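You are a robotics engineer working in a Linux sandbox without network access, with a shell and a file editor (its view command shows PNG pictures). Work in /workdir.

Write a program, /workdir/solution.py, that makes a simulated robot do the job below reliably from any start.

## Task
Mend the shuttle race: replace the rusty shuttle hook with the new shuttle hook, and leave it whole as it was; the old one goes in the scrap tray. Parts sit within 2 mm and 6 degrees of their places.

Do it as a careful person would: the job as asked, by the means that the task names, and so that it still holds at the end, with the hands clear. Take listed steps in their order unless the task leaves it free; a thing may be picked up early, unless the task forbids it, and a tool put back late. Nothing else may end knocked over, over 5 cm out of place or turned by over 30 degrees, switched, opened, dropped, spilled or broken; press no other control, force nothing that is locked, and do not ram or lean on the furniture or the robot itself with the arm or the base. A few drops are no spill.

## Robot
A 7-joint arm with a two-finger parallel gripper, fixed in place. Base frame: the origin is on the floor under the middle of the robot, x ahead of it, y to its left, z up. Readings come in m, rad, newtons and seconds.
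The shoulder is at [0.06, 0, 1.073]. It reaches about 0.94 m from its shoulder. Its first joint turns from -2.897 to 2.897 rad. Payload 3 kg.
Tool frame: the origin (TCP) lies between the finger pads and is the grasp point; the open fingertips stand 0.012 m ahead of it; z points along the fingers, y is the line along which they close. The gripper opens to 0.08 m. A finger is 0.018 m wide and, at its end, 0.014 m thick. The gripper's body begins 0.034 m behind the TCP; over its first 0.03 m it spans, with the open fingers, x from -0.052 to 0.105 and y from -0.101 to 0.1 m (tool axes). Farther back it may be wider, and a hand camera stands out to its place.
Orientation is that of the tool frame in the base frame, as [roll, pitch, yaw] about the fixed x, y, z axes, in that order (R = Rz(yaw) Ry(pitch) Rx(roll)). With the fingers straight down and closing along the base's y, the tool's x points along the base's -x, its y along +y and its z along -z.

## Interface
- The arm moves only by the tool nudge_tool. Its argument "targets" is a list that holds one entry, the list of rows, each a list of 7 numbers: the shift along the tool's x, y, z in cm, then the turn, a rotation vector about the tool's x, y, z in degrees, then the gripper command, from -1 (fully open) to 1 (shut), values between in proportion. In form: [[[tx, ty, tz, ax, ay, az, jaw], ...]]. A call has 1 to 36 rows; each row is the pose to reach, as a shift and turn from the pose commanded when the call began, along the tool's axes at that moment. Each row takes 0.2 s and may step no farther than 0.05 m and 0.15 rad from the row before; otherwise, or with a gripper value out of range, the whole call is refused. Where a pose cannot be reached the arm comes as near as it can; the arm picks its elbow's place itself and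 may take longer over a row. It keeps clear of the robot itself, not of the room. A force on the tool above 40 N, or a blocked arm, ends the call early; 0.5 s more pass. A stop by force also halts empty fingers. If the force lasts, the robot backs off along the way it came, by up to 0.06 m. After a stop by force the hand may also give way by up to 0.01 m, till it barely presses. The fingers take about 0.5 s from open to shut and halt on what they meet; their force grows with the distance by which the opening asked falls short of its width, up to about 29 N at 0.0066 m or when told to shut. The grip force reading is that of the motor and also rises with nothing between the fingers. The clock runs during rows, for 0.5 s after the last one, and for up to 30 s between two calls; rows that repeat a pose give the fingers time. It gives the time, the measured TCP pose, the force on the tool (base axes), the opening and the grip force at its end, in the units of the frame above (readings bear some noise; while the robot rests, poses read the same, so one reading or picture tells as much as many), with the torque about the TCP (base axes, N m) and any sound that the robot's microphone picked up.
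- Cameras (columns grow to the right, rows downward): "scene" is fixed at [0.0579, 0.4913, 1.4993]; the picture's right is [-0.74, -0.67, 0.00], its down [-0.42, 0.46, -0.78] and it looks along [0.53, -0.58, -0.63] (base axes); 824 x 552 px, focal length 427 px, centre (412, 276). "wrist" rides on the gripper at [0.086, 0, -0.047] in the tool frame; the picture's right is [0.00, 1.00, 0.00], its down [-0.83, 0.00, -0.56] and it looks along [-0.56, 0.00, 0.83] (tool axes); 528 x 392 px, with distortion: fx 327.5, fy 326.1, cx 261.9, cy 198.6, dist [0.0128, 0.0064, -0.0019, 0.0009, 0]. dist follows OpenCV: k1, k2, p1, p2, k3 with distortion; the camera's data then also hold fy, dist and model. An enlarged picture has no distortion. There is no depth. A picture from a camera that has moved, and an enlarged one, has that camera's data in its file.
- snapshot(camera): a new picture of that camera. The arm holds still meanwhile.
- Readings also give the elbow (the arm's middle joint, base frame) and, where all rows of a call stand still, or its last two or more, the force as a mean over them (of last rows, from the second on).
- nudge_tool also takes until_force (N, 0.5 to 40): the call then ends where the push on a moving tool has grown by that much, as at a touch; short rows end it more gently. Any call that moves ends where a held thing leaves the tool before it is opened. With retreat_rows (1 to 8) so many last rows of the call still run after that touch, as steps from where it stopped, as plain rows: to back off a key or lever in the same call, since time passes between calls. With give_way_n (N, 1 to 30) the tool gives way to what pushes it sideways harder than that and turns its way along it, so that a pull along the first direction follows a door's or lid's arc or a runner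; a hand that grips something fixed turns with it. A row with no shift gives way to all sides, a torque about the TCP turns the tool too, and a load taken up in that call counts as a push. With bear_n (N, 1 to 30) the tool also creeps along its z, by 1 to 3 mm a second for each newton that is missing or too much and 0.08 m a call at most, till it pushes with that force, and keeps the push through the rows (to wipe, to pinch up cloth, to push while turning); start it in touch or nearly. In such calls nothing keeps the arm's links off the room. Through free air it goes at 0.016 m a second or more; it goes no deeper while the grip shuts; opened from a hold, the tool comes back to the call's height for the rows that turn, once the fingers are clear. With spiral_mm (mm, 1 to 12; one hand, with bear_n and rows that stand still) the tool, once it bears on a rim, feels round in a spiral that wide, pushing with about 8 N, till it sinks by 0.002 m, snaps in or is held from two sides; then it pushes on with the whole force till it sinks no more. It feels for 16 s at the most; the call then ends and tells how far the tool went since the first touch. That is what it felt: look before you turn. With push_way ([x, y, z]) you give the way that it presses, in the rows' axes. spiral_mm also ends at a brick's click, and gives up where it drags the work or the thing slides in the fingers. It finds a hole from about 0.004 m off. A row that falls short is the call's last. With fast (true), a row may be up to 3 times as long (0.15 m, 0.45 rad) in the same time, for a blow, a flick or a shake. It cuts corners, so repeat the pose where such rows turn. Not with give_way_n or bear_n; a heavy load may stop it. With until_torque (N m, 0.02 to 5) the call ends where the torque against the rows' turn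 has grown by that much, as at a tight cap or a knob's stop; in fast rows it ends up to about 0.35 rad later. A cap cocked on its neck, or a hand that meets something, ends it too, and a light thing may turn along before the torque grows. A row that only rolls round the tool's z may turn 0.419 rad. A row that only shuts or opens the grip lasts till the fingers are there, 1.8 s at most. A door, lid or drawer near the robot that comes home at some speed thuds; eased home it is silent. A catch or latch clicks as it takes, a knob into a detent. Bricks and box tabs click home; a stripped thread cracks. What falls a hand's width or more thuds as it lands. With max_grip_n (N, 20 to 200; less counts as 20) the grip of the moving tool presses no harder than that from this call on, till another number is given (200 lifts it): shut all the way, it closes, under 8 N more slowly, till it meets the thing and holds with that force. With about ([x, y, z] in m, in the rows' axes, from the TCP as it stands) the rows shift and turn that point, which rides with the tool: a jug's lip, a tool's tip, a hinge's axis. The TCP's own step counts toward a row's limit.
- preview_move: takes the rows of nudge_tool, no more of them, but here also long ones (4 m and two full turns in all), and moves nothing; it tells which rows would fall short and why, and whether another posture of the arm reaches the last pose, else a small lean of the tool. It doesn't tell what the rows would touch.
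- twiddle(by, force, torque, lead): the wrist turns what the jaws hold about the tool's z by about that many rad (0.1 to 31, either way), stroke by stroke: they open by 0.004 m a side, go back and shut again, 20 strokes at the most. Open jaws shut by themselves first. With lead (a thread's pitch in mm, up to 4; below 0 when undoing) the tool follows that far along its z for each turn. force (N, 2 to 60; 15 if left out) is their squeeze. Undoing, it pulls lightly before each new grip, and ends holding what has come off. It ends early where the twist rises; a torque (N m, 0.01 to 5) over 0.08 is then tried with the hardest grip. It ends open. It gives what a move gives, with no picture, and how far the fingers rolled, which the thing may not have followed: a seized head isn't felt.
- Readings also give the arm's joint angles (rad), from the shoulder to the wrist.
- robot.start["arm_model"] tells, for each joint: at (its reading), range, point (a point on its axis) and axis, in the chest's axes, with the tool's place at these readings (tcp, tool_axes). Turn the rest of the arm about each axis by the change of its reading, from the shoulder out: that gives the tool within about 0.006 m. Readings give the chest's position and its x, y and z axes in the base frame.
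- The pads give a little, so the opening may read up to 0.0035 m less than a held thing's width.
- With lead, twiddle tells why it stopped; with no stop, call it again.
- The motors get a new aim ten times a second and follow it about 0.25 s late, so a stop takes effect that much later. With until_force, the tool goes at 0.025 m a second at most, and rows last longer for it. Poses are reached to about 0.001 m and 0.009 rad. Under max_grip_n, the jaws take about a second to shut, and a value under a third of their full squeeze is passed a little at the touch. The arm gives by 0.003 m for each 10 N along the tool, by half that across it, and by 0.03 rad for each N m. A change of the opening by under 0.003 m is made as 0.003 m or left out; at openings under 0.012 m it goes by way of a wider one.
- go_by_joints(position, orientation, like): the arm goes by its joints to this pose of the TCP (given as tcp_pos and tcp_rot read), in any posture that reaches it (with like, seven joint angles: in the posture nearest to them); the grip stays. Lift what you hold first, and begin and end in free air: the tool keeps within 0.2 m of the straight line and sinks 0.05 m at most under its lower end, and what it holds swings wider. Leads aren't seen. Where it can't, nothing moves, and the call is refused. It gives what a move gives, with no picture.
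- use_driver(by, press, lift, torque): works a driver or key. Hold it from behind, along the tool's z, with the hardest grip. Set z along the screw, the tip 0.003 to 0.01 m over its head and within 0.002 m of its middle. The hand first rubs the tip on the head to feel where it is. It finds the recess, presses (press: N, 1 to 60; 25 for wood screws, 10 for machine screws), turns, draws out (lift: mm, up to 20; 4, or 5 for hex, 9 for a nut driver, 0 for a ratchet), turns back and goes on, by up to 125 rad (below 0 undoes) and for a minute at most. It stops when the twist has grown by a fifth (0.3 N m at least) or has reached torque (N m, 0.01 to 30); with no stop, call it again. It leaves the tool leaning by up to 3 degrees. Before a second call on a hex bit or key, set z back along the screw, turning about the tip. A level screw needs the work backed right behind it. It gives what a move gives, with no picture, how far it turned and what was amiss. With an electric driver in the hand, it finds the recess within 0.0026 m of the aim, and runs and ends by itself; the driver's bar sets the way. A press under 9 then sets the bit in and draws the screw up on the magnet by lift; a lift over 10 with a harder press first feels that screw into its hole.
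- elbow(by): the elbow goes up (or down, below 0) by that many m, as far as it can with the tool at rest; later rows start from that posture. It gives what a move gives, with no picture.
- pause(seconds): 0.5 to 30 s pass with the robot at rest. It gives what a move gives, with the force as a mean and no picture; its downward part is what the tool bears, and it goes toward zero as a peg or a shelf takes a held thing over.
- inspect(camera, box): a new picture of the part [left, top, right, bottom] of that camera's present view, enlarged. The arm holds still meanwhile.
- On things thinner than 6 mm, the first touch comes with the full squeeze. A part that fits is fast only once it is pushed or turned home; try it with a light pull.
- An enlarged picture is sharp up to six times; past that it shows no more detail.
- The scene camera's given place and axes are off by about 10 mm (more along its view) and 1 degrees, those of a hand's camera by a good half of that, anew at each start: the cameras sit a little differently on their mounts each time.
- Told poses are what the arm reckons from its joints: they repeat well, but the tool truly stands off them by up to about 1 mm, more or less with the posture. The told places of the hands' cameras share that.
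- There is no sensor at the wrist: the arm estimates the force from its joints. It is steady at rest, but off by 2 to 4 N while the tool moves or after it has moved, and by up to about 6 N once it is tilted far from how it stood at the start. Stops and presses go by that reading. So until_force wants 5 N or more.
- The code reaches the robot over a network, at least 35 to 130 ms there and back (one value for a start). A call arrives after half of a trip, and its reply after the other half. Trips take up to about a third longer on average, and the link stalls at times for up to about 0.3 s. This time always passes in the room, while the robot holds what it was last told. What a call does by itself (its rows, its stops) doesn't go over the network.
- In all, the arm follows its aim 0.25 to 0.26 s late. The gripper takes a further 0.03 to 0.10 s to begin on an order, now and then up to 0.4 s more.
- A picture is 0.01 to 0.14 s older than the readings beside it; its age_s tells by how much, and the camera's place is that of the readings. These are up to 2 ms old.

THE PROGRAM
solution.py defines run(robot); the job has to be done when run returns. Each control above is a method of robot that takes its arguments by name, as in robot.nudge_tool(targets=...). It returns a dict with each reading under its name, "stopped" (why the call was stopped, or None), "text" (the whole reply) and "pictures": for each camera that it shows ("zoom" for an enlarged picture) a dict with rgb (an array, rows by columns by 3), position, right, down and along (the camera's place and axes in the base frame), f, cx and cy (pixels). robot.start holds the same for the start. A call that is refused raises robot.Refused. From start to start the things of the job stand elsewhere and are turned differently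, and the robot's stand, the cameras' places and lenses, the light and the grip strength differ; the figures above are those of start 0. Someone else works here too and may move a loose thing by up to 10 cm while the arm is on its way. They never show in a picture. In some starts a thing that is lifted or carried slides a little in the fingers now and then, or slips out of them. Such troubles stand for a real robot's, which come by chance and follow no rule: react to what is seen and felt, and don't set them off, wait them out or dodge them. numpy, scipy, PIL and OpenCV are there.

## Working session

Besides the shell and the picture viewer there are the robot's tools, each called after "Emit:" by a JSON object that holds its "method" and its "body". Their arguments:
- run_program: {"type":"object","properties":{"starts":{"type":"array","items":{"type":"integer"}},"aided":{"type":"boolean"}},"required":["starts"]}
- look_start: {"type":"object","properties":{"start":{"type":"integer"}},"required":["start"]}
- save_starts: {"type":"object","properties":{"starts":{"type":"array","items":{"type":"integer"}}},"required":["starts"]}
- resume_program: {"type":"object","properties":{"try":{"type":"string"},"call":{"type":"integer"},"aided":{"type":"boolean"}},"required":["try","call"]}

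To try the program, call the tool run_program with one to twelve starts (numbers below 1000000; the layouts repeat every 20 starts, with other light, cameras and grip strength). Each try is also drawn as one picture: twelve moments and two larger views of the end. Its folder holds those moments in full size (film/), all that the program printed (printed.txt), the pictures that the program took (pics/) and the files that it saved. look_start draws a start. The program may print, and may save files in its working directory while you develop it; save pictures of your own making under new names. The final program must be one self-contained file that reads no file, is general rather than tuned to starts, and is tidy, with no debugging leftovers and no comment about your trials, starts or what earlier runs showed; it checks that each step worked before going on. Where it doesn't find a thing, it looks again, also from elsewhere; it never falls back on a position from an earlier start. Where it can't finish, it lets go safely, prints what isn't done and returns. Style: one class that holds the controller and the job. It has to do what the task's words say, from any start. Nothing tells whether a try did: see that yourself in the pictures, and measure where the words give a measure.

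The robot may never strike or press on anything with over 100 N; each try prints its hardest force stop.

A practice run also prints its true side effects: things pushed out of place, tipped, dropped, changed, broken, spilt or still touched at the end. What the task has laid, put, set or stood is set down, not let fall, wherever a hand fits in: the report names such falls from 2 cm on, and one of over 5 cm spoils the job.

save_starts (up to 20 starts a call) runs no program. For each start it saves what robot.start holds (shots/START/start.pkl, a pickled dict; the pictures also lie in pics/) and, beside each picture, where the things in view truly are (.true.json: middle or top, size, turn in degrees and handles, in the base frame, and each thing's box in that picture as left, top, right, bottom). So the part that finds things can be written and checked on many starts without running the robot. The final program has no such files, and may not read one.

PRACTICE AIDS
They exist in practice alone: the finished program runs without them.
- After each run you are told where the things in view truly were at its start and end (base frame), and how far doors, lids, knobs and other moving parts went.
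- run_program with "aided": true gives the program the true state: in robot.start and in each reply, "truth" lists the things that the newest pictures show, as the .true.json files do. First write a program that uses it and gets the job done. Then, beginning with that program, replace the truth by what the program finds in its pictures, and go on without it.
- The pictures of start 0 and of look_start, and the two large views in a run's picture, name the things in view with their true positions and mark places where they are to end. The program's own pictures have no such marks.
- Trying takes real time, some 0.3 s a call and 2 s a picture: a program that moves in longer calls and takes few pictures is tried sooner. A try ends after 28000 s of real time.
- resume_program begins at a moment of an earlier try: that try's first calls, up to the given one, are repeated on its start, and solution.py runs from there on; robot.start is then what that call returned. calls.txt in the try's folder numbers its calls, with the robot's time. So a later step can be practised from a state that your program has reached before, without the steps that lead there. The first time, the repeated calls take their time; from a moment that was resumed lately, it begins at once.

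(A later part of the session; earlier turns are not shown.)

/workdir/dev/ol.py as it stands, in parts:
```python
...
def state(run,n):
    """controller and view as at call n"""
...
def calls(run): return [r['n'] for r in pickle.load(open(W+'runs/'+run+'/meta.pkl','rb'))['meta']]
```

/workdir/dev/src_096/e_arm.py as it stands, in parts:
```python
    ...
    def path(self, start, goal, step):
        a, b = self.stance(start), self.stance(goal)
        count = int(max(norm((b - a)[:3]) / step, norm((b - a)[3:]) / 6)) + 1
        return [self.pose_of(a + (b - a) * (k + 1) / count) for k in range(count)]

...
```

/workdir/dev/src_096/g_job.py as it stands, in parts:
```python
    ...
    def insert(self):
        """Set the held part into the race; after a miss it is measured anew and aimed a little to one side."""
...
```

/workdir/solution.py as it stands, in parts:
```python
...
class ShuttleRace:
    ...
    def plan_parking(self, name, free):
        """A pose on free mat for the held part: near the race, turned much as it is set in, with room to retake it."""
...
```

```bash
cd /workdir; cat src/d_map.py src/e_arm.py
```

```text
    def tall_things(self, views, table):
        """Points of whatever stands more than 30 mm over the table, by stereo between the views."""
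        first = views[0]
        rows, columns = np.indices(first.image.shape[:2])
        to_base = inv(self.to_camera(first, np.eye(4)))
        pixels = np.dstack([columns, rows])
        rays = np.dstack([(pixels - first.centre) / first.f, np.ones(rows.shape)]) @ to_base[:3, :3].T
        eye = to_base[:3, 3]
        details = [SimpleNamespace(image=view.image - cv2.GaussianBlur(view.image, (0, 0), 4)) for view in views]
        heights = np.array([-1e5, -1000, 0, 300, 500, 600, 660, 700, *(table + np.arange(-50, 200, 6.0))])
        costs = []
        for z in heights:
            points = eye + rays * ((z - eye[2]) / np.minimum(rays[..., 2:], -0.05))
            cost = 0
            for view, detail in zip(views[1:], details[1:]):
                there = self.pixels(view, self.to_camera(view, np.eye(4)), points)
                gap = abs(self.sample(detail, there) - details[0].image).mean(-1)
                cost = cost + cv2.blur(np.where(self.inside(view, there), gap, 4).astype('f4'), (7, 7))
            costs.append(cost / (len(views) - 1))
        costs = np.array(costs)
        z, best, low = heights[costs.argmin(0)], costs.min(0), costs[heights < table + 20].min(0)
        sure = (z > table + 30) & (low > 2.2 * best + 1)
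        sure &= abs(z - cv2.medianBlur(z.astype('f4'), 5)) < 7
        sure = cv2.morphologyEx(sure.astype('u1'), cv2.MORPH_OPEN, np.ones((3, 3), 'u1')) > 0
        points = (eye + rays * ((z - eye[2]) / np.minimum(rays[..., 2], -0.05))[..., None])[sure]
        cells, counts = np.unique(np.rint(points / 6), axis=0, return_counts=True)
        return 6 * cells[counts >= 4]

    @staticmethod
    def is_green(colours):
        hue, saturation, value = np.moveaxis(cv2.cvtColor(colours / np.float32(255), cv2.COLOR_RGB2HSV), -1, 0)
        return (hue > 104) & (hue < 184) & (saturation > 0.2) & (value < 0.6)

    @staticmethod
    def is_rusty(colours):
        red, green, blue = np.moveaxis(colours, -1, 0)
        return (red > 1.25 * green) & (green - blue > 0.2 * (red - blue))

    # Arm

    def read(self, reply):
        """Take in the readings of a reply, and whether a snap fit was heard to take or to part."""
        self.tool = np.eye(4)
        self.tool[:3, :3] = Rotation.from_euler('xyz', reply['tcp_rot']).as_matrix()
        self.tool[:3, 3] = 1000 * np.asarray(reply['tcp_pos']) + self.bias
        self.opening = 1000 * reply['gripper_width']
        self.force, self.elbow = np.asarray(reply['force']), 1000 * np.asarray(reply['elbow'])
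        heard = str(reply.get('heard'))
        if 'snap' in heard or 'pop' in heard:
            self.snapped = heard.rfind('snap') > heard.rfind('pop')

    def nudge(self, changes, **limits):
        """Run rows, each a pose in the tool's present axes. Tells whether they ran to their end."""
        rows = [[*(change[:3, 3] / 10).tolist(),
                 *Rotation.from_matrix(change[:3, :3]).as_rotvec(degrees=True).tolist(), self.jaw]
                for change in changes]
        reply = self.robot.nudge_tool(targets=[rows], **limits)
        self.read(reply)
        if self.held and self.opening < PARTS[self.held].width / 2:
            name, self.held = self.held, None
            self.at[name] = self.tool @ self.grip
            raise RuntimeError(f'the {name} slipped out of the fingers')
        return not reply['stopped']

    def fingers(self, opening, **limits):
        """Open or shut the fingers to an opening."""
        self.jaw = 1 - opening / 40
        if abs(self.opening - opening) > 2:
            self.nudge([np.eye(4)] * 2, **limits)

    @staticmethod
    def bearing(pose):
        return np.degrees(np.arctan2(pose[1, 3] - SHOULDER[1], pose[0, 3] - SHOULDER[0]))

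    def stance(self, pose):
        """A tool pose as place, heading and lean; the heading is counted within the last joint's range."""
        lean = np.array([pose[1, 2], -pose[0, 2]])
        lean *= tilt_of(pose) / (norm(lean) + 1e-12)
        heading, bearing = yaw_of(moved(pose, [0, 0, 0, *-lean, 0])), self.bearing(pose)
        return np.array([*pose[:3, 3], bearing + 45 + (heading - bearing - 45) % 360, *lean])

    @staticmethod
    def pose_of(stance):
        return moved(level(*stance[:4]) @ FINGERS_DOWN, [0, 0, 0, *stance[4:], 0])

    def path(self, start, goal, step):
        a, b = self.stance(start), self.stance(goal)
        count = int(max(norm((b - a)[:3]) / step, norm((b - a)[3:]) / 6)) + 1
        return [self.pose_of(a + (b - a) * (k + 1) / count) for k in range(count)]

    def move(self, goal, step=25.0, feel=False):
        """A straight move; with feel it ends at the first touch. Tells whether it went all the way."""
        path = self.path(self.tool, goal, step)
        limits = {'until_force': 6.0} if feel else {}
        return all(self.nudge([inv(self.tool) @ pose for pose in path[k:k + 24]], **limits)
                   for k in range(0, len(path), 24))

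    def rise(self, height, step, **limits):
        """Go straight up, or down, from the pose last commanded."""
        count = int(abs(height) / step) + 1
        return self.nudge([level(*self.tool[2, :3] * height * (k + 1) / count) for k in range(count)], **limits)

    def lower(self, depth, step=1.5):
        """Go straight down till something is touched. Tells whether the whole depth was free."""
        return self.rise(-depth, step, until_force=6.0)

    @staticmethod
    def at_height(pose, z):
        return level(0, 0, z - pose[2, 3]) @ pose

    def depth(self, pose):
        """How far below its TCP the hand, at a pose, reaches with what it holds."""
        boxes = np.vstack([HAND_BOXES, self.finger_boxes(self.opening), *([box] for box in self.screens())])
        return (boxes * -pose[2, :3]).max(1).sum(1).max()

    def over(self, pose):
        """The pose above a grasp from which it is looked at."""
        return self.at_height(pose, max(pose[2, 3] + 45, self.table + CARRY_HEIGHT + 11 + self.depth(pose)))

    def travel(self, goal):
        """Rise, cross and come down to a goal; the hand turns over the mat's middle where that leaves more room."""
        clear = self.table + CARRY_HEIGHT + max(self.depth(self.tool), self.depth(goal))
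        start, end = self.stance(self.tool), self.stance(goal)
        if norm((end - start)[:2]) < 4 and norm((end - start)[3:]) < 8:
            routes = [[end]]
        else:
            low = max(clear, min(start[2], end[2]))
            leave, arrive = start.copy(), end.copy()
            leave[2], arrive[2] = max(start[2], low), max(end[2], low)
            routes = [[leave, arrive, end]]
            for share in (0.3, 0.6, 1.0):
                for near in (leave, arrive):
                    hub = near[:2] + share * (self.mat[:2, 3] - near[:2])
                    routes.append([leave, [*hub, *leave[2:]], [*hub, *arrive[2:]], arrive, end])
        plans = []
        for route in routes:
            stops = [self.tool] + [self.pose_of(np.array(stance)) for stance in route]
            legs = [(b, min(self.clearance(pose, self.tall, self.opening) for pose in self.path(a, b, 15)))
                    for a, b in zip(stops, stops[1:]) if not np.allclose(a, b, atol=1e-3)]
            plans.append((sum(max(0, 15 - room) ** 2 + 4 for _, room in legs), legs))
        for stop, room in min(plans, key=lambda plan: plan[0])[1]:
            if not self.move(stop, 20 if self.held else 30, feel=room < 12):
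                raise RuntimeError('the hand met something on its way')
        if norm((goal - self.tool)[:3, 3]) > 20:
            raise RuntimeError('the arm fell short of its goal')

    def behind_mast(self):
        """Whether the camera mast stands between the forearm and the front of the robot."""
        forearm, mast = self.tool[:2, 3] - self.elbow[:2], MAST - self.elbow[:2]
        return self.tool[0, 3] < SHOULDER[0] and np.linalg.det([forearm, mast]) < 80 * norm(forearm)

    def pass_mast(self):
        """Bring the arm from behind the robot's camera mast to its front: away from it, over its top and down."""
        for bearing, reach, height, lean, joints in OVER_MAST:
            hand = moved(level(reach, 0, height, 180) @ FINGERS_DOWN, [0, 0, 0, 0, -lean, 0])
            pose = level(*SHOULDER, bearing) @ hand
            try:
                self.read(self.robot.go_by_joints(
                    position=(pose[:3, 3] / 1000).tolist(), like=list(joints),
                    orientation=Rotation.from_matrix(pose[:3, :3]).as_euler('xyz').tolist()))
            except self.robot.Refused:
                continue
        if self.behind_mast() or tilt_of(self.tool) > 5:
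            raise RuntimeError('the arm did not get past the mast')

    def look(self, pose=None, half=50.0):
        """A picture from the hand, enlarged to half mm round a pose. It also tells the readings' bias."""
        size = np.array([528, 392])
        box = np.array([0, 0, *size])
        if pose is not None:
            lens = self.robot.start['pictures']['wrist']
            x, y, z = self.to_camera(self, pose)[:3, 3]
            z = max(z, 30.0)
            extent = np.minimum(size * half * lens['f'] / z / size[1], size / 2)
            centre = np.clip([lens['cx'] + lens['f'] * x / z, lens['cy'] + lens['f'] * y / z], extent, size - extent)
            box = np.rint([*centre - extent, *centre + extent])
        reply = self.robot.inspect(camera='wrist', box=[int(side) for side in box])
        view = self.view_of(reply['pictures']['zoom'], self.opening)
        self.bias += 0.2 * (view.tool - self.tool)[:3, 3]
        self.tool = view.tool
        return view

    # Room and reach

    def reach_margin(self, pose):
        """How far a tool pose lies within the reach of the arm and the range of its last joint."""
        wrist = pose[:3, 3] - 210.4 * pose[:3, 2] - SHOULDER
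        along = wrist @ pose[:3, 2]
        stretch = np.hypot(along, norm(wrist - along * pose[:3, 2]) - 88)
        heading = self.stance(pose)[3] - self.bearing(pose)
        return min(719.4 - stretch, heading - 66, 384 - tilt_of(pose) * 0.7 - heading)

    def clearance(self, pose, points, *openings, cap=15.0):
        """The least distance from the hand, at a pose and its openings, to the points; below 0 where they meet."""
        points = carried(inv(pose), points)
        points = points[(abs(points[:, :2]) < 105 + cap).all(1) & (points[:, 2] < 12 + cap)]
        if not len(points):
            return cap
        boxes = np.vstack([HAND_BOXES, *map(self.finger_boxes, openings)])
        outside = np.maximum(boxes[:, None, 0] - points, points - boxes[:, None, 1])
        return min(cap, (norm(np.maximum(outside, 0), axis=-1) + np.minimum(outside.max(-1), 0)).min())

    def obstacles(self, name, on_race=False):
        """Points on all that stands about, but for the named part and, for work on the race, what is seated."""
        points = [self.tall] + [carried(self.at['block'], piece) for piece in (PLATE_BULK, PLATE, POSTS, BLOCK[::3])]
        if not on_race:
            points.append(carried(self.at['block'], arc(25.5, 41, pitch=5)))
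        if 'tray' in self.at:
            points.append(carried(self.at['tray'], TRAY_CORNERS))
        for other, pose in self.at.items():
            if other not in (name, 'block') and not (on_race and other in self.seated):
                points.append(carried(pose, THINGS[other].outline[::2]))
        return np.vstack(points)

    def seat(self, name):
        return self.at['block'] @ level(0, 0, PARTS[name].seat)

    def fitness(self, pose, name, points):
        """How well the hand fits at a pose: 0 with room all round, below -10 where it touches or can't reach."""
        return (self.clearance(pose, points, PARTS[name].width, PARTS[name].gape, cap=10) - 10
                + 5 * min(self.reach_margin(pose) - 3, self.reach_margin(self.over(pose)) - 1, 0))

    @staticmethod
    def merit_of(fitness):
        """A fitness as it counts in a choice: a hand that is about to touch counts threefold."""
        return fitness + 2 * min(fitness + 9, 0)

    def fits_race(self, name, grip):
        """Whether a part that is held so can be set into the race, and let go of there."""
        tool, part = self.seat(name) @ inv(grip), PARTS[name]
        return (tilt_of(tool) < 5 and self.fitness(tool, name, self.obstacles(name, True)) > -20
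                and self.clearance(tool, carried(self.at['block'], POSTS), part.width, part.gape) > 1.5)

    @staticmethod
    def grip_on(part, heading, lean=0, shift=0):
        """The tool's pose on a part; the fingers may lean about their closing line, or be shifted across it."""
        return level(0, 0, part.grip + abs(lean) / 14, heading) @ moved(FINGERS_DOWN, [shift, 0, 0, 0, -lean, 0])

    def effort(self, tool, turn):
        """What speaks against a grasp's turn: the hand's way there, and that much the same turn has failed."""
        return (abs(self.stance(tool)[3] - self.stance(self.tool)[3]) / 150
                + sum(2 for failed in self.failed_turns if abs(wrap(turn - failed)) < 15))

    def plan_grasp(self, name, place):
        """The tool pose that best takes a part and, if it is bound for the race, also sets it in."""
        part, pose = PARTS[name], self.at[name]
        here, there = self.obstacles(name, self.above_race(name)), self.obstacles(name, True)
        options = []
        for turn in sorted({*part.turns, *(range(-180, 180, 6) if part.round else ())}):
            grip = self.grip_on(part, turn - 90)
            fit = self.fitness(pose @ grip, name, here)
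            merit = self.merit_of(fit) - self.effort(pose @ grip, turn) - (0 if turn in part.turns else 8)
            if place == 'race' and not part.rolls or name in self.seated:
                merit += max(self.fitness(self.seat(name) @ grip, name, there), -12) / 1.5 - abs(turn) / 50
                merit -= 0 if self.fits_race(name, inv(grip)) else 5
            options.append((merit, fit, turn, pose @ grip))
        _, fit, self.turn, tool = max(options, key=lambda option: option[0])
        if tilt_of(pose) > TIPPED or fit < -8.5 and not self.above_race(name):
            self.turn, tool = self.plan_awkward(name, here)
        return tool

    def plan_awkward(self, name, points):
        """The turn and the grasp for a part that is tipped, hemmed in or far off; the fingers may lean."""
        part, pose = PARTS[name], self.at[name]
        horn = part.outline[(part.outline[:, 2] > 8) & (norm(part.outline[:, :2], axis=1) > part.width / 2 + 6)]
        points = np.vstack([points[norm(points[:, :2] - pose[:2, 3], axis=1) < 250], carried(pose, horn)])
        points = np.vstack([points - [0, 0, rise] for rise in (0, 15, 35)])
        options = []
        for turn, (lean, shift) in product(range(-180, 180, 6), AWKWARD_HOLDS):
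            stray = 0 if part.round else min(abs(wrap(turn - flat)) for flat in part.turns)
            tool = pose @ self.grip_on(part, turn - 90, lean, shift)
            if stray <= 18 and tool[2, 2] < -np.cos(np.radians(STEEPEST_GRASP)) and self.reach_margin(tool) > 2:
                cost = self.effort(tool, turn) + stray / 6 + tilt_of(tool) / 8 + abs(lean) / 12 + abs(shift)
                options.append((cost + 5 * max(self.table + self.depth(tool) - tool[2, 3], 0), turn, tool))
        least, choice = np.inf, None
        for cost, turn, tool in sorted(options, key=lambda option: option[0]):
            if cost >= least:
                break
            cost -= self.merit_of(self.fitness(tool, name, points))
            if cost < least:
                least, choice = cost, (turn, tool)
        if choice is None:
            raise RuntimeError(f'the {name} lies out of reach or leans too far to be taken')
        return choice

    def gap_round(self, pose):
        """How near the block, at a pose, comes to the other things."""
        points = np.vstack([self.tall] + [carried(self.at[name], THINGS[name].outline)
                                          for name in self.at if name not in ('block', *self.seated)])
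        return (abs(carried(inv(pose), points)[:, :2]) - PLATE_HALF).max(1).min()

    def block_may_go(self, pose):
        """Whether the block can be shifted to a pose: the race is open, and the place is free and within reach."""
        tool = level(*pose[:2, 3], self.table + PARTS['race ring'].rim, self.bearing(pose) + 180) @ FINGERS_DOWN
        return 'race ring' not in self.seated and self.gap_round(pose) > 3 and self.reach_margin(tool) > 3

    def plan_way_out(self, name, grasp):
        """Where to shift the block if it hems in the grasp of a part on the mat, else None."""
        def room(pose):
            return self.clearance(grasp, carried(pose, BLOCK), PARTS[name].gape, cap=8)

        block = self.at['block']
        if room(block) > 1 or self.place_of(name) != 'mat':
            return None
        poses = [level(*polar(shift, angle, 0)) @ block for shift in (8, 16, 24) for angle in range(0, 360, 20)]
        return max((pose for pose in poses if room(pose) > 3 and self.block_may_go(pose)),
                   key=lambda pose: room(pose) + min(self.gap_round(pose), 9) - norm(pose - block) / 4, default=None)

    def regrips(self, name):
        """The grips that would set the held part into the race, if its present grip does not."""
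        if PARTS[name].rolls or self.fits_race(name, self.grip):
            return []
        grips = [self.grip_on(PARTS[name], turn - 90) for turn in PARTS[name].turns]
        return [grip for grip in grips if self.fits_race(name, inv(grip))]

    def plan_parking(self, name, free):
        """A pose on free mat for the held part: near the race, turned much as it is set in, with room to retake it."""
        part, points = PARTS[name], self.obstacles(name)
        middle = len(free) // 2

        def cells(places):
            column, row = np.clip(np.rint(carried(inv(self.mat), places)[..., :2] / 2).astype(int) + middle,
                                  0, 2 * middle).T
            return row.T, column.T

        for other, pose in self.at.items():
            if other != name:
                shape = np.column_stack(cells(carried(pose, THINGS[other].outline))[::-1])
                cv2.fillConvexPoly(free, cv2.convexHull(shape.astype('i4')), 0)
        room = 2 * cv2.distanceTransform(free, cv2.DIST_L2, 5)
        rows, columns = np.nonzero(room[::4, ::4] > 14)
        spots = carried(self.mat, np.column_stack([8 * columns - 2 * middle, 8 * rows - 2 * middle, 0 * rows]))
        spots[:, 2] = self.table
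        cost = norm(spots[:, :2] - self.at['block'][:2, 3], axis=1) / 40
        cost += np.maximum(norm(spots - SHOULDER, axis=1) - 830, 0) / 2
        if 'new hook' in self.at and 'new hook' not in (name, *self.seated):
            cost += np.maximum(120 - norm(spots - self.at['new hook'][:3, 3], axis=1), 0) / 15
        options = []
        for turn in range(-180, 180, 15):
            turned = level(0, 0, 0, yaw_of(self.at['block']) + turn)
            margin = room[cells(spots[:, None] + carried(turned, part.outline[::3]))].min(1)
            merit = np.minimum(margin, 16) - 16 - cost - abs(turn) / 25
            options += [(merit[k], level(*spots[k]) @ turned) for k in np.nonzero(margin > 5)[0]]
        best, choice, regrips = -np.inf, None, self.regrips(name)
        for merit, pose in sorted(options, key=lambda option: -option[0]):
            if merit <= best:
                break
            fit = min(self.fitness(pose @ hand, name, points) for hand in (inv(self.grip), *part.rolls))
            if fit > -9 and merit + fit > best:
                retake = max((self.fitness(pose @ grip, name, points) for grip in regrips), default=0)
                merit += fit + self.merit_of(max(retake, -14))
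                if merit > best:
                    best, choice = merit, pose
        if choice is None:
            raise RuntimeError(f'there is no room on the mat for the {name}')
        return choice
```

```bash
cd /workdir; ls runs | tail -12; tail -40 runs/097_start467*/log.txt; cat dev/ol.py; cat dev/mk.sh
```

```text
096_start449
096_start450
096_start454
096_start458
097_start461
097_start464
097_start465
097_start467
097_start471
097_start472
097_start475
097_start477
147 292.0    nudge 6 [ 0.01 -0.06 -8.5   0.    0.    0.    1.  ]  -> [192.4 775.3 833.6] F [-0.6, -0.1, -1.3] w 56.8  pop
148 293.5    nudge 4 [  0.04  -0.17 -20.35   0.     0.     0.     1.  ]  -> [192.3 775.2 853.8] F [-0.7, 0.0, -1.1] w 56.8  
148 293.5 PRINT Setback: there is no room on the mat for the race ring.
148 293.5 RECOVER race ring
148 293.5 PRINT Setback: there is no room on the mat for the race ring.
148 293.5 RECOVER race ring
148 293.5 PRINT Setback: there is no room on the mat for the race ring.
148 293.5 RECOVER race ring
148 293.5 PRINT Setback: there is no room on the mat for the race ring.
148 293.5 RECOVER race ring
148 293.5 PRINT Setback: there is no room on the mat for the race ring.
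148 293.5 RECOVER race ring
148 293.5 PRINT Setback: there is no room on the mat for the race ring.
148 293.5 RECOVER race ring
148 293.5 PRINT Setback: there is no room on the mat for the race ring.
148 293.5 RECOVER race ring
148 293.5 PRINT Setback: there is no room on the mat for the race ring.
148 293.5 RECOVER race ring
148 293.5 PRINT Setback: there is no room on the mat for the race ring.
148 293.5 RECOVER race ring
148 293.5 PRINT Setback: there is no room on the mat for the race ring.
148 293.5 RECOVER race ring
148 293.5 PRINT Setback: there is no room on the mat for the race ring.
148 293.5 RECOVER race ring
148 293.5 PRINT Setback: there is no room on the mat for the race ring.
148 293.5 RECOVER race ring
148 293.5 PRINT Setback: there is no room on the mat for the race ring.
148 293.5 RECOVER race ring
148 293.5 PRINT Setback: there is no room on the mat for the race ring.
148 293.5 RECOVER race ring
148 293.5 PRINT Setback: there is no room on the mat for the race ring.
148 293.5 RECOVER race ring
148 293.5 PRINT Setback: there is no room on the mat for the race ring.
148 293.5 PRINT Stopped: there is no room on the mat for the race ring. Not done: race ring to the mat, rusty hook to the tray, new hook to the race, race ring to the race, bobbin to the race, bobbin case to the race
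149 326.0    nudge 20 [-0.15  0.66 76.47  0.    0.    0.    1.  ] feel -> [192.2 775.7 826.6] F [0.3, -0.6, 0.4] w 56.8 stopped in row 10: the force on the tool changed by as much as was ask 
149 326.0  lower race ring False rel [0.1 0.7 0.7 y-0.1 t0.1]
150 327.3    nudge 2 [ 0.    0.    0.    0.    0.    0.   -0.85]  -> [192.2 775.7 826.6] F [0.3, -0.8, 0.1] w 73.6  
151 328.9    nudge 5 [  0.09  -0.39 -45.    -0.    -0.    -0.    -0.85]  -> [192.3 775.5 871.2] F [-0.3, -2.0, -0.2] w 73.6  
152 329.7    nudge 1 [ 0.01 -0.05 -6.12 -0.   -0.   -0.   -0.85]  -> [192.6 775.  877.8] F [-1.2, -0.8, 1.0] w 73.6  
153 334.8    nudge 22 [ -72.4   134.36 -212.83   -0.4     0.49  128.13   -0.85]  -> [ 186.9  621.4 1089.5] F [1.4, -0.8, -0.6] w 73.6  
import sys,json; sys.path.insert(0,'/workdir/dev')
from vt import *
def state(run,n):
    """controller and view as at call n"""
    run=W+'runs/'+run+'/'; m=pickle.load(open(run+'meta.pkl','rb')); fs=sorted(glob.glob(run+'pics/*zoom.png'))
    k=[r['n'] for r in m['meta']].index(n); r=m['meta'][k]; f=fs[k]
    j=json.load(open(f[:-4]+'.json')); j['rgb']=np.array(Image.open(f).convert('RGB'))
    s=new(); v=s.view_of(j,r['opening']); v.rgb=j['rgb']; v.truth=r['truth']
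    for key in('lens','table','held','grip','at','seated'): setattr(s,key,r[key])
    s.mat,s.free,s.tall=m['mat'],m['free'],m['tall']; s.tool=v.tool; s.opening=r['opening']; s.failed_turns=[]; s.lost=None
    return s,v
def calls(run): return [r['n'] for r in pickle.load(open(W+'runs/'+run+'/meta.pkl','rb'))['meta']]
#!/bin/bash
cd /workdir; cat src/*.py > solution.py; for f in "$@"; do cat dev/$f.py >> solution.py; done; python3 -c "import runpy; runpy.run_path('solution.py')" && wc -l solution.py
```

```bash
cd /workdir; grep -n "PRINT\|RECOVER\|DROP" runs/097_start467/log.txt | head -30; ls runs/097_start467; python3 - <<'E'
import sys; sys.path.insert(0,'dev')
from ol import *
print(calls('097_start467'))
E
```

```text
111: 56  71.8 PRINT DROP bobbin 0.18 rel [-30.1 -11.0 61.4 y-0.1 t0.1] TRUE [246.0 754.0 777.0 y-97.0 t180]
112: 56  71.8 PRINT Setback: dropped.
113: 56  71.8 RECOVER bobbin
143: 66 100.8 PRINT Setback: the bobbin is not where it was.
144: 66 100.8 RECOVER bobbin
174: 78 133.7 PRINT Setback: the fingers met something over the bobbin.
175: 78 133.7 RECOVER bobbin
202: 86 151.4 PRINT Setback: the bobbin is not where it was.
203: 86 151.4 RECOVER bobbin
253:102 196.8 PRINT Setback: the fingers met something over the bobbin.
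254:102 196.8 RECOVER bobbin
285:113 227.9 PRINT Setback: the bobbin is not where it was.
286:113 227.9 RECOVER bobbin
349:148 293.5 PRINT Setback: there is no room on the mat for the race ring.
350:148 293.5 RECOVER race ring
351:148 293.5 PRINT Setback: there is no room on the mat for the race ring.
352:148 293.5 RECOVER race ring
353:148 293.5 PRINT Setback: there is no room on the mat for the race ring.
354:148 293.5 RECOVER race ring
355:148 293.5 PRINT Setback: there is no room on the mat for the race ring.
356:148 293.5 RECOVER race ring
357:148 293.5 PRINT Setback: there is no room on the mat for the race ring.
358:148 293.5 RECOVER race ring
359:148 293.5 PRINT Setback: there is no room on the mat for the race ring.
360:148 293.5 RECOVER race ring
361:148 293.5 PRINT Setback: there is no room on the mat for the race ring.
362:148 293.5 RECOVER race ring
363:148 293.5 PRINT Setback: there is no room on the mat for the race ring.
364:148 293.5 RECOVER race ring
365:148 293.5 PRINT Setback: there is no room on the mat for the race ring.
calls.txt
film
film.png
log.txt
meta.pkl
pics
printed.txt
solution.py
state139.pkl
state41.pkl
[4, 7, 9, 11, 13, 15, 17, 19, 21, 23, 25, 30, 34, 41, 43, 48, 56, 59, 61, 63, 66, 69, 71, 73, 75, 82, 84, 86, 89, 91, 93, 95, 97, 99, 106, 108, 110, 113, 116, 118, 120, 122, 127, 132, 139, 141, 146]
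```

```bash
cd /workdir; cat src/f_find.py
```

```text
    # Finding things

    def facing(self, view, name, pose):
        """The cosine of the angle between a part's axis and the line of sight."""
        eye = inv(self.to_camera(view, pose))[:3, 3]
        return eye @ AXES.get(name, (0, 0, 1)) / norm(eye)

    def colour_fit(self, view, name, pose):
        """How well a thing at this pose has its colour: a blue ring, a red tray, a brown or a bright hook.

        A loose bobbin that is seen from nearby and from the side should show some of its green thread.
        """
        patch = THINGS[name].patch
        if patch is None:
            return 1.0
        to_camera = self.to_camera(view, pose)
        pixels = self.pixels(view, to_camera, patch[self.unhidden(view, pose, patch)])
        if not len(pixels):
            return 1.0
        colours = self.sample(view, pixels[None])[0] + 5
        if 'bobbin' in name:
            far = name == 'bobbin' and to_camera[2, 3] > 260
            hidden = far or name in self.seated or self.facing(view, name, pose) > 0.95
            return 1.0 if hidden or np.mean(colours[:, 1] > 1.35 * colours[:, ::2].max(1)) > 0.06 else 0.7
        red, green, blue = colour = np.median(colours, axis=0)
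        if 'hook' in name:
            return self.is_rusty(colour) if 'rusty' in name else red < 1.25 * green
        return red > 1.4 * green if name == 'tray' else blue > 1.25 * red

    def with_foot(self, view, name, pose):
        """A part's outline together with the stretch of its lower edge that faces the camera."""
        foot = PARTS[name].foot
        eye = (inv(self.to_camera(view, pose))[:3, 3] - foot[:, :3])[:, :2]
        facing = (eye * foot[:, :2]).sum(1) > 0.4 * norm(eye, axis=1) * norm(foot[:, :2], axis=1)
        return np.vstack([PARTS[name].outline, foot[facing]])

    def block_outline(self, view, pose):
        """The block's edges but for those behind the race; with the bare race's lip, or with a ring that is fast."""
        sight = inv(self.to_camera(view, pose))[:3, 3] - BLOCK[:, :3]
        passing = BLOCK[:, :2] + sight[:, :2] * np.maximum(42 - BLOCK[:, 2:3], 0) / sight[:, 2:]
        pieces = [BLOCK[norm(passing, axis=1) > 29]]
        if 'race ring' not in self.seated:
            pieces.append(CUP)
        elif self.held or 'bobbin' in self.seated:
            pieces.append(RING + [0, 0, PARTS['race ring'].seat, 0, 0, 0])
        return np.vstack(pieces)

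    def fit_thing(self, view, name, start, reaches, tipped=False):
        """A thing's pose fitted from a start, and its share of matched edge; only a tipped one may rise or lean."""
        outline = THINGS[name].outline
        if name == 'block':
            outline = self.block_outline(view, start)
        elif name in PARTS and (tipped or start[2, 3] < self.table + PLATE_TOP + 2):
            outline = self.with_foot(view, name, start)
        spread = [3, 3, *((5, 6, 6) if tipped else (0.2, 0.05, 0.05)), 0.01 if THINGS[name].round else 5]
        pose, match = self.refine(view, outline, start, spread, reaches, self.screens())
        if tipped:
            lowest = carried(pose, np.vstack([outline, PARTS[name].foot]))[:, 2].min() - self.table
            facing = self.facing(view, name, pose)
            match *= -5 < lowest < HIGHEST_REST and pose[2, 2] > 0.1 and facing > 0.25
            match *= min(1.0, 0.5 + facing) * min(1.0, self.unhidden(view, pose, outline).mean() / 0.8)
        return pose, match * self.colour_fit(view, name, pose)

    def spot(self, view, name, about, radius, swing=180):
        """The best pose of a thing in the plane of about, within radius and swing of it; and its match."""
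        thing = THINGS[name]
        step = 170 / norm(thing.outline[:, :2], axis=1).max() * (0.5 if radius < 40 else 1)
        count = 0 if thing.round else int(swing / step)
        turns = [level(0, 0, 0, step * k) for k in range(-count, count + 1)]
        reaches = (1.5, 0.8, 0.5, 0.3, 0.3) if radius < 40 else (3, 2, 1, 0.5)
        return self.best_fit(lambda start: self.fit_thing(view, name, start, reaches, tilt_of(about) > TIPPED),
                             [about, *self.scan(view, thing.outline, about, radius, turns)])

    def spot_tipped(self, view, name, about, radius):
        """The best pose of a part that may lean on something, within radius of about; and its match."""
        part, marked = PARTS[name], view
        if 'ring' in name:
            blue = np.clip(view.image[..., 2:] - 1.15 * view.image[..., :2].max(-1, keepdims=True), 0, 12)
            marked = SimpleNamespace(**dict(vars(view), image=np.repeat(2 * blue, 3, -1)))
        yaws = [yaw_of(about)] if part.round else range(0, 360, 10)
        turns = [moved(level(0, 0, 0, yaw), [0, 0, 0, *tip, 0])
                 for tip in product(part.tilts, part.tilts) if norm(tip) < max(part.tilts) + 9 for yaw in yaws]
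        ground = level(*about[:2, 3], self.table)
        turns = [turn for turn in turns if self.facing(view, name, ground @ turn) > 0.3]
        starts = [pose for height in (4, 16, 28, 40, 52) for pose in self.scan(
            marked, part.outline, ground @ level(0, 0, height), radius, turns, cell=0.7)]

        def best(starts):
            return self.best_fit(lambda start: self.fit_thing(view, name, start, (3, 2, 1.5, 1, 0.6, 0.4), True),
                                 starts, np.diag([4, 4, 9, 10, 10, 0])[:5], rounds=3)

        first = best(starts)
        return max(first, best([self.look_alike(view, first[0], np.median(part.outline[:, 2]))]),
                   key=lambda fit: fit[1])

    def spot_fallen(self, view, name, about, radius):
        """Fits of a part that may lean on something or lie upside down: each a pose, its match and the part's shape."""
        shapes = [name] if name in self.seated else faces(name)
        fits = [(*self.spot_tipped(view, face, about, radius), face) for face in shapes if PARTS[face].tilts]
        for face, height in product(shapes[1:], (0, PLATE_TOP)):
            pose, match = self.spot(view, face, self.upright(about, height), radius)
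            if not height or self.over_support(pose):
                fits.append((pose, match, face))
        return fits

    def look_alike(self, view, pose, height):
        """The pose, tipped the other way from the line of sight, in which a flat face at a height looks the same."""
        face = pose @ level(0, 0, height)
        sight = inv(self.to_camera(view, face))[:3, 3]
        flip = np.eye(4)
        flip[:3, :3] = (np.eye(3) - 2 * np.outer(sight, sight) / (sight @ sight)) * [1, 1, -1]
        return face @ flip @ level(0, 0, -height)

    def screens(self):
        """The box, in tool axes, that the held part hides."""
        if not self.held:
            return []
        part = PARTS[self.held]
        points = carried(self.grip, np.vstack([part.outline, part.foot]))
        return [(points.min(0), points.max(0))]

    def lying(self, name):
        """The name of a part's shape as it was last seen to lie."""
        return next(face for face in faces(name) if face in self.at)

    def note(self, name, pose):
        """Note a thing's pose, and by its name which way up it lies."""
        self.at = {**{other: self.at[other] for other in self.at if other not in faces(name)}, name: pose}

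    def set_block(self, pose):
        """Note a new pose of the block; the seated parts go with it."""
        for name in self.seated:
            self.at[name] = pose @ inv(self.at['block']) @ self.at[name]
        self.at['block'] = pose

    def upright(self, pose, height):
        return level(*pose[:2, 3], self.table + height, yaw_of(pose))

    def measure_block(self, view):
        pose, match = self.spot(view, 'block', self.upright(self.at['block'], 0), 20, 15)
        if match < 0.45:
            raise RuntimeError('the race block is not where it was')
        self.set_block(pose)

    def above_race(self, name):
        offset = (inv(self.at['block']) @ self.at[name])[:3, 3]
        return norm(offset[:2]) < 15 and offset[2] > PLATE_TOP and tilt_of(self.at[name]) < TIPPED

    def lies_clear(self, name):
        """Whether no other loose part lies on a part, under it or against it."""
        edges = {other: carried(self.at[other], PARTS[other].outline)[:, :2] for other in PARTS if other in self.at}
        return all(norm(edges[name][:, None] - edges[other], axis=-1).min() > 3
                   for other in edges if other not in (name, *self.seated))

    def place_of(self, name):
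        """Where a part was last seen to rest: 'race', 'tray' or 'mat', else None."""
        pose = self.at[name]
        offset = inv(self.at['block'] @ level(0, 0, PARTS[name].seat)) @ pose
        square = not PARTS[name].rolls and (PARTS[name].round or abs(yaw_of(offset)) < 3.5)
        if norm(offset[:2, 3]) < 1.5 and abs(offset[2, 3]) < 1.9 and tilt_of(offset) < 2.5 and square:
            return 'race'
        if (abs((inv(self.at['tray']) @ pose)[:3, 3]) < (32, 27, 12)).all():
            return 'tray'
        flat = abs(pose[2, 3] - self.table) < 2.5 and tilt_of(pose) < TIPPED
        return 'mat' if flat and self.lies_clear(name) else None

    def shows_scrap(self, view):
        """Whether a view shows the rusty hook inside the scrap tray, however it lies there."""
        image, shown, points = self.flat(view, self.at['tray'] @ level(0, 0, 12), 40, 1)
        rust = self.is_rusty(image + 5) & shown & (abs(points[..., :2]) < (37, 32)).all(-1)
        return cv2.morphologyEx(rust.astype('u1'), cv2.MORPH_OPEN, np.ones((3, 3), 'u1')).sum() > 650

    def measure(self, name):
        """Look at a part from where the hand is and bring its pose up to date; gives the name of its shape."""
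        on_race = self.above_race(name)
        view = self.look(self.at['block'] @ level(0, 0, 38) if on_race else self.at[name], 42 if on_race else 45)
        if on_race:
            self.measure_block(view)
        pose, match = self.spot(view, name, self.at[name], 20)
        fits = [(pose, match, name)]
        if match < 0.62 or tilt_of(pose) > TIPPED or PARTS[name].rolls:
            fits += self.spot_fallen(view, name, self.at[name], 20)
        sure = [fit for fit in fits if fit[1] > (0.65 if tilt_of(fit[0]) > TIPPED else 0.5)]
        if not sure:
            raise RuntimeError(f'the {name} is not where it was')
        pose, _, face = max(sure, key=lambda fit: fit[1] + 0.05 * (fit is fits[0]))
        self.note(face, pose)
        self.lost = None
        return face

    def measure_hold(self, view, lifted=True):
        """Bring the held part's pose in the hand up to date, as it may slide or tip. Tells whether it was made out."""
        part = PARTS[self.held]
        outline = self.with_foot(view, self.held, view.tool @ self.grip) if lifted else part.outline
        turn = 0.01 if part.round else 2

        def fit(slide, tip, spread):
            start = view.tool @ moved(np.eye(4), [0, 0, slide, 0, tip, 0]) @ self.grip
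            pose, match = self.refine(view, outline, start, spread, axes=view.tool)
            return pose, match - 0.01 * abs(slide) - 0.003 * abs(tip)

        pose, match = max((fit(slide, 0, [0.3, 0.4, 0.6, 0.03, 0.7 if lifted else 0.1, turn])
                           for slide in (0, -1, 1, -2, 2)), key=lambda result: result[1])
        if lifted and match < 0.55:
            pose, match = max([(pose, match + 0.05)] + [
                fit(slide, tip, [0.7, 0.5, 1.5, 0.3, 4, 2 * turn])
                for slide in (-2, 0, 2, 4, 6) for tip in (-12, -5, 0, 5, 12)], key=lambda result: result[1])
        if match > 0.35:
            self.grip = inv(view.tool) @ pose
        return match > 0.35

    # Getting to know the bench

    def mat_in(self, picture):
        """The middle of the green mat in a picture from any camera, or None."""
        axis = np.arange(-1000, 1000, 4.0)
        grid = np.stack([*np.meshgrid(axis, axis), np.full((len(axis), len(axis)), self.table)], -1)
        view = self.view_of(picture)
        to_camera = inv(view.tool @ MOUNT)
        pixels = self.pixels(view, to_camera, grid)
        green = self.is_green(self.sample(view, pixels)) & self.inside(view, pixels)
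        green &= norm(grid - SHOULDER, axis=-1) > 350
        green = cv2.morphologyEx(green.astype('u1'), cv2.MORPH_OPEN, np.ones((4, 4), 'u1'))
        count, labels, stats, _ = cv2.connectedComponentsWithStats(green)
        if count < 2 or stats[1:, 4].max() * 16 < 15000:
            return None
        return cv2.minAreaRect(grid[labels == 1 + stats[1:, 4].argmax()][:, :2].astype('f4'))[0]

    def overlook(self, middle, ahead, aside=0.0):
        """A tool pose high on the near side of a point, with the camera looking outward over it."""
        above = level(*middle, self.table + 312, self.bearing(level(*middle, 0)))
        ahead = min(ahead, 730 - norm(np.subtract(middle, SHOULDER[:2])))
        return above @ level(ahead, aside, 0, 180) @ FINGERS_DOWN

    def find_mat(self):
        """Find the mat in the scene picture, or else by sweeping the hand's camera round."""
        if not self.move(self.at_height(self.tool, max(self.tool[2, 3], self.table + 312))):
            raise RuntimeError('the hand met something on its way')
        middle, bearing = self.mat_in(self.robot.start['pictures']['scene']), self.bearing(self.tool)
        for turn in (0, 35, 70, 105, -35, -70):
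            if middle is None:
                self.move(self.overlook(SHOULDER[:2] + polar(650, bearing + turn, 0)[:2], -200))
                middle = (self.mat_in(self.robot.snapshot(camera='scene')['pictures']['scene'])
                          or self.mat_in(self.robot.inspect(camera='wrist', box=[0, 0, 528, 392])['pictures']['zoom']))
        if middle is None:
            raise RuntimeError('the mat was not found')
        self.mat = level(*middle, self.table)

    def overview(self):
        """A wide view of the mat, each time from another place."""
        self.travel(self.overlook(self.mat[:2, 3], *next(self.viewpoints)))
        return self.look()

    def side_view(self, pose, side):
        """A near view round a pose, with the camera to one side of it; 180 is the side of the shoulder."""
        bearing, reach = self.bearing(pose), min(norm(pose[:2, 3] - SHOULDER[:2]), 780)
        self.travel(level(*SHOULDER[:2], self.table + 120, bearing) @ level(reach, 0, 0, side) @ FINGERS_DOWN)
        return self.look(self.upright(pose, 20), 80)

    def find_fingers(self):
        """Place the camera on the hand by the look of the finger pads; gives the view that was used."""
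        self.fingers(13)
        view = self.look(self.tool @ level(9, 0, 3), 26)
        outline, options = self.pad_outline(view.opening), []
        strips = [mirrored(line((view.opening / 2 + y, 5, 0), (view.opening / 2 + y, 8, 0))) for y in (6, 11.5)]
        for depth in range(-15, 16, 5):
            for pose in self.scan(view, outline, view.tool @ PAD_FACE @ level(0, 0, depth), 30, count=2):
                start = self.to_camera(view, pose)
                shift, (match,) = self.align(lambda d: [(view, moved(start, [*d, 0, 0, 0]), outline)],
                                             [5, 5, 5], (1.5, 1, 0.6, 0.4, 0.3))
                face = moved(start, [*shift, 0, 0, 0])
                pad, steel = (self.sample(view, self.pixels(view, face, strip)[None]).mean(-1) for strip in strips)
                options.append((match * (steel > 1.5 * (pad + 5)).all(), face))
        match, face = max(options, key=lambda option: option[0])
        if match < 0.25:
            raise RuntimeError('the finger pads were not made out')
        self.lens = face @ inv(PAD_FACE)
        self.fingers(80)
        return view

    def calibrate(self, pad_views, race_views, reaches):
        """Fit the camera's mount and focal length, and the block's pose, to views of the pads and the whole race.

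        Each view of the race starts from its own best fit; the shifts between the views are then fitted away.
        """
        lens, block = self.lens, self.at['block']
        race = np.vstack([BLOCK] + [PARTS[name].outline + [0, 0, PARTS[name].seat, 0, 0, 0]
                                    for name in ('race ring', 'bobbin case')])
        shown = [race[self.unhidden(view, block, race)] for view in race_views]
        shifts = []
        for view in race_views:
            own, _ = self.best_fit(lambda start: self.refine(view, race, start, [3, 3, 1, 0.02, 0.02, 0.02]),
                                   [self.spot(view, 'block', block, 10, 0)[0]])
            shifts += list((own - block)[:3, 3])

        def changed(d):
            return (np.diag([1 + d[6] / 100, 1 + d[6] / 100, 1, 1]) @ moved(np.eye(4), d[:6]) @ lens,
                    moved(block, [*d[7:10], 0, 0, d[10]]))

        def sights(d):
            new_lens, new_block = changed(d)
            return ([(view, new_lens @ PAD_FACE, self.pad_outline(view.opening + d[11] * (view.opening < 70)))
                     for view in pad_views]
                    + [(view, new_lens @ inv(view.tool) @ level(*shift) @ new_block, outline)
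                       for view, outline, shift in zip(race_views, shown, d[12:].reshape(-1, 3))])

        spread = [3, 3, 3, 1, 1, 1, 0.1, 5, 5, 5, 2, 0.3] + [0.2] * len(shifts)
        change, matches = self.align(sights, spread, reaches, np.array([0] * 12 + shifts))
        if min(matches[len(pad_views):]) < 0.4 or abs(change[12:]).max() > 1.5:
            raise RuntimeError('the views of the race do not agree')
        self.lens, block = changed(change)
        self.set_block(block)
        self.table = block[2, 3]

    def find_race(self, view):
        """Find the whole race: the ring gives its place and the horn of the case its turn."""
        options = []
        for rise in (0, -15, 15):
            ring, ring_match = self.spot(view, 'race ring', self.upright(self.mat, 34 + rise), 220)
            case, _ = self.spot(view, 'bobbin case', ring @ level(0, 0, 4), 10)
            block, match = self.spot(view, 'block', case @ level(0, 0, -38), 10, 8)
            options.append(((match + ring_match) / 2 - abs(rise) / 300, block))
        match, block = max(options, key=lambda option: option[0])
        if match < 0.4:
            raise RuntimeError('the race was not found')
        self.at = {'block': block, **{name: block @ level(0, 0, PARTS[name].seat) for name in self.seated}}

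    def map_mat(self, views):
        """Chart the mat, and the tall things round it."""
        green, self.mat = 0, self.upright(self.mat, 0)
        for view in views:
            image, shown, _ = self.flat(view, self.mat, 260, 2)
            green = green | (self.is_green(image) & shown)
        green = cv2.morphologyEx(green.astype('u1'), cv2.MORPH_OPEN, np.ones((5, 5), 'u1'))
        _, labels, stats, _ = cv2.connectedComponentsWithStats(green)
        sizes = stats[:, 4] * (np.arange(len(stats)) > 0)
        outline = cv2.convexHull(np.argwhere((sizes > sizes.max() / 5)[labels])[:, ::-1].astype('i4'))
        self.free = cv2.fillConvexPoly(np.zeros_like(green), outline, 1)
        tall = self.tall_things(views, self.table)
        cells = (carried(inv(self.mat), tall)[:, :2] + 260) / 2
        tall = tall[[cv2.pointPolygonTest(outline, cell.tolist(), False) < 0 for cell in cells]]
        solid = tall[KDTree(tall).query_ball_point(tall, 13, return_length=True) > 4]
        self.tall = np.vstack([tall, solid - [0, 0, 45]])  # The hand can't come down to the room under them either.

    def over_support(self, pose):
        return any((abs((inv(self.at[name]) @ pose)[:2, 3]) < THINGS[name].outline[:, :2].max(0)).all()
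                   for name in ('tray', 'block'))

    def search(self, view, name):
        """The best pose in a wide view for a thing on the mat, in the tray or on the block, and its match."""
        yaw = yaw_of(self.at.get(name, self.mat))
        options = [self.spot(view, name, level(*self.mat[:2, 3], self.table, yaw), 240,
                             {'block': 85, 'tray': 90}.get(name, 180))]
        if name in PARTS:
            options = [] if self.over_support(options[0][0]) else options
            for support, height, radius in (('tray', TRAY_FLOOR, 40), ('block', PLATE_TOP, 55),
                                            ('block', PARTS[name].seat, 10), ('block', PARTS[name].rim, 15)):
                options.append(self.spot(view, name, level(*self.at[support][:2, 3], self.table + height, yaw), radius))
        return max(options, key=lambda fit: fit[1])

    def find_loose(self, views, name, patience=len(VIEWPOINTS)):
        """Search the views for a thing, and add views till it is found.

        Once the patience, a count of views, has run out, a part is also looked for as it may lie after a fall.
        """
        def merit(fit):
            astray = norm((fit[0] - self.lost)[:2, 3]) - 130 if name in PARTS and self.lost is not None else 0
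            return fit[1] - max(astray, 0) / 500

        fits = []
        for index in range(len(VIEWPOINTS)):
            if index == len(views):
                views.append(self.overview())
            fallen = index >= patience
            fits += [(*self.search(views[index], face), face) for face in (faces(name) if fallen else [name])]
            if fallen:
                near = self.side_view(self.lost, 90 + 90 * (index % 4))
                fits += [(pose, match - 0.05 * (tilt_of(pose) > 1), face)
                         for pose, match, face in self.spot_fallen(near, name, self.lost, 70)]
            pose, _, face = best = max(fits, key=merit)
            if index and merit(best) > (0.5 if name == 'block' else 0.62):
                return self.set_block(pose) if name == 'block' else self.note(face, pose)
        raise RuntimeError(f'the {name} was not found')

    def survey(self):
        """Find the bench and the things on it, and calibrate the hand's camera."""
        self.lens, self.table = inv(MOUNT), BENCH_HEIGHT
        if self.behind_mast() or tilt_of(self.tool) > 5:
            self.pass_mast()
        self.find_mat()
        self.travel(self.overlook(self.mat[:2, 3], *VIEWPOINTS[0]))
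        narrow = self.find_fingers()
        views = [self.overview() for _ in range(5)]
        self.find_race(views[0])
        self.calibrate([narrow, views[0]], views[:4], (3, 2, 1.5, 1, 0.6, 0.4, 0.3))
        self.map_mat(views)
        above = self.over(self.plan_grasp('bobbin case', 'mat'))
        inward = np.array(polar(1, self.bearing(above) + 180, 0))
        close = []
        for shift in (90 * inward + [0, 0, 110], 45 * inward, 22 * above[:3, 0] - [0, 0, 22], np.zeros(3)):
            self.travel(level(*shift) @ above)
            close.append(self.look(self.at['block'] @ level(0, 0, 38), 48))
        fits = [self.spot(close[-1], 'block', self.upright(self.at['block'], rise), 20, 15) for rise in range(-8, 9, 2)]
        self.set_block(max(fits, key=lambda fit: fit[1])[0])
        self.calibrate([narrow, views[0]], close, (0.6, 0.4, 0.3, 0.3))
        for name in ('tray', 'new hook'):
            self.find_loose(views, name)
```

```bash
cd /workdir; cat > dev/p467.py <<'E'
import sys; sys.path.insert(0,'/workdir/dev')
from ol import *
import time
s,v=state('097_start467',146)
print(s.held, s.seated, {k:np.round(p[:3,3]) for k,p in s.at.items()})
s.held='race ring'
s.grip=np.linalg.inv(s.tool)@s.at['race ring']
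print(np.round(s.grip,2))
img=np.dstack([s.free*80]*3).astype('u1')
mid=len(s.free)//2
def px(p): 
    q=(p[:,:3]-s.mat[:3,3])@s.mat[:3,:3]
    return np.rint(q[:,:2]/2+mid).astype(int)
for c,r in px(s.tall):
    if 0<=r<len(img) and 0<=c<len(img): img[r,c]=(255,0,0)
import runpy
G=runpy.run_path('/workdir/solution.py')
for k,p in s.at.items():
    for c,r in px(G['carried'](p,G['THINGS'][k].outline)): img[r,c]=(255,255,0)
cv2.imwrite('/workdir/dev/a.png',cv2.resize(img[::-1,:,::-1],None,fx=3,fy=3,interpolation=cv2.INTER_NEAREST))
try:
    print(s.plan_parking('race ring',s.free.copy()))
except Exception as e: print(e)
E
python3 dev/p467.py
```

```text
None ['rusty hook', 'race ring'] {'block': array([193., 775., 777.]), 'rusty hook': array([193., 775., 813.]), 'tray': array([177., 646., 777.]), 'new hook': array([279., 671., 777.]), 'bobbin case': array([284., 740., 777.]), 'bobbin': array([253., 605., 777.]), 'race ring': array([193., 775., 811.])}
[[ 0.51 -0.86  0.   -0.12]
 [-0.86 -0.51 -0.01 -0.09]
 [ 0.01  0.   -1.   14.56]
 [ 0.    0.    0.    1.  ]]
there is no room on the mat for the race ring
```

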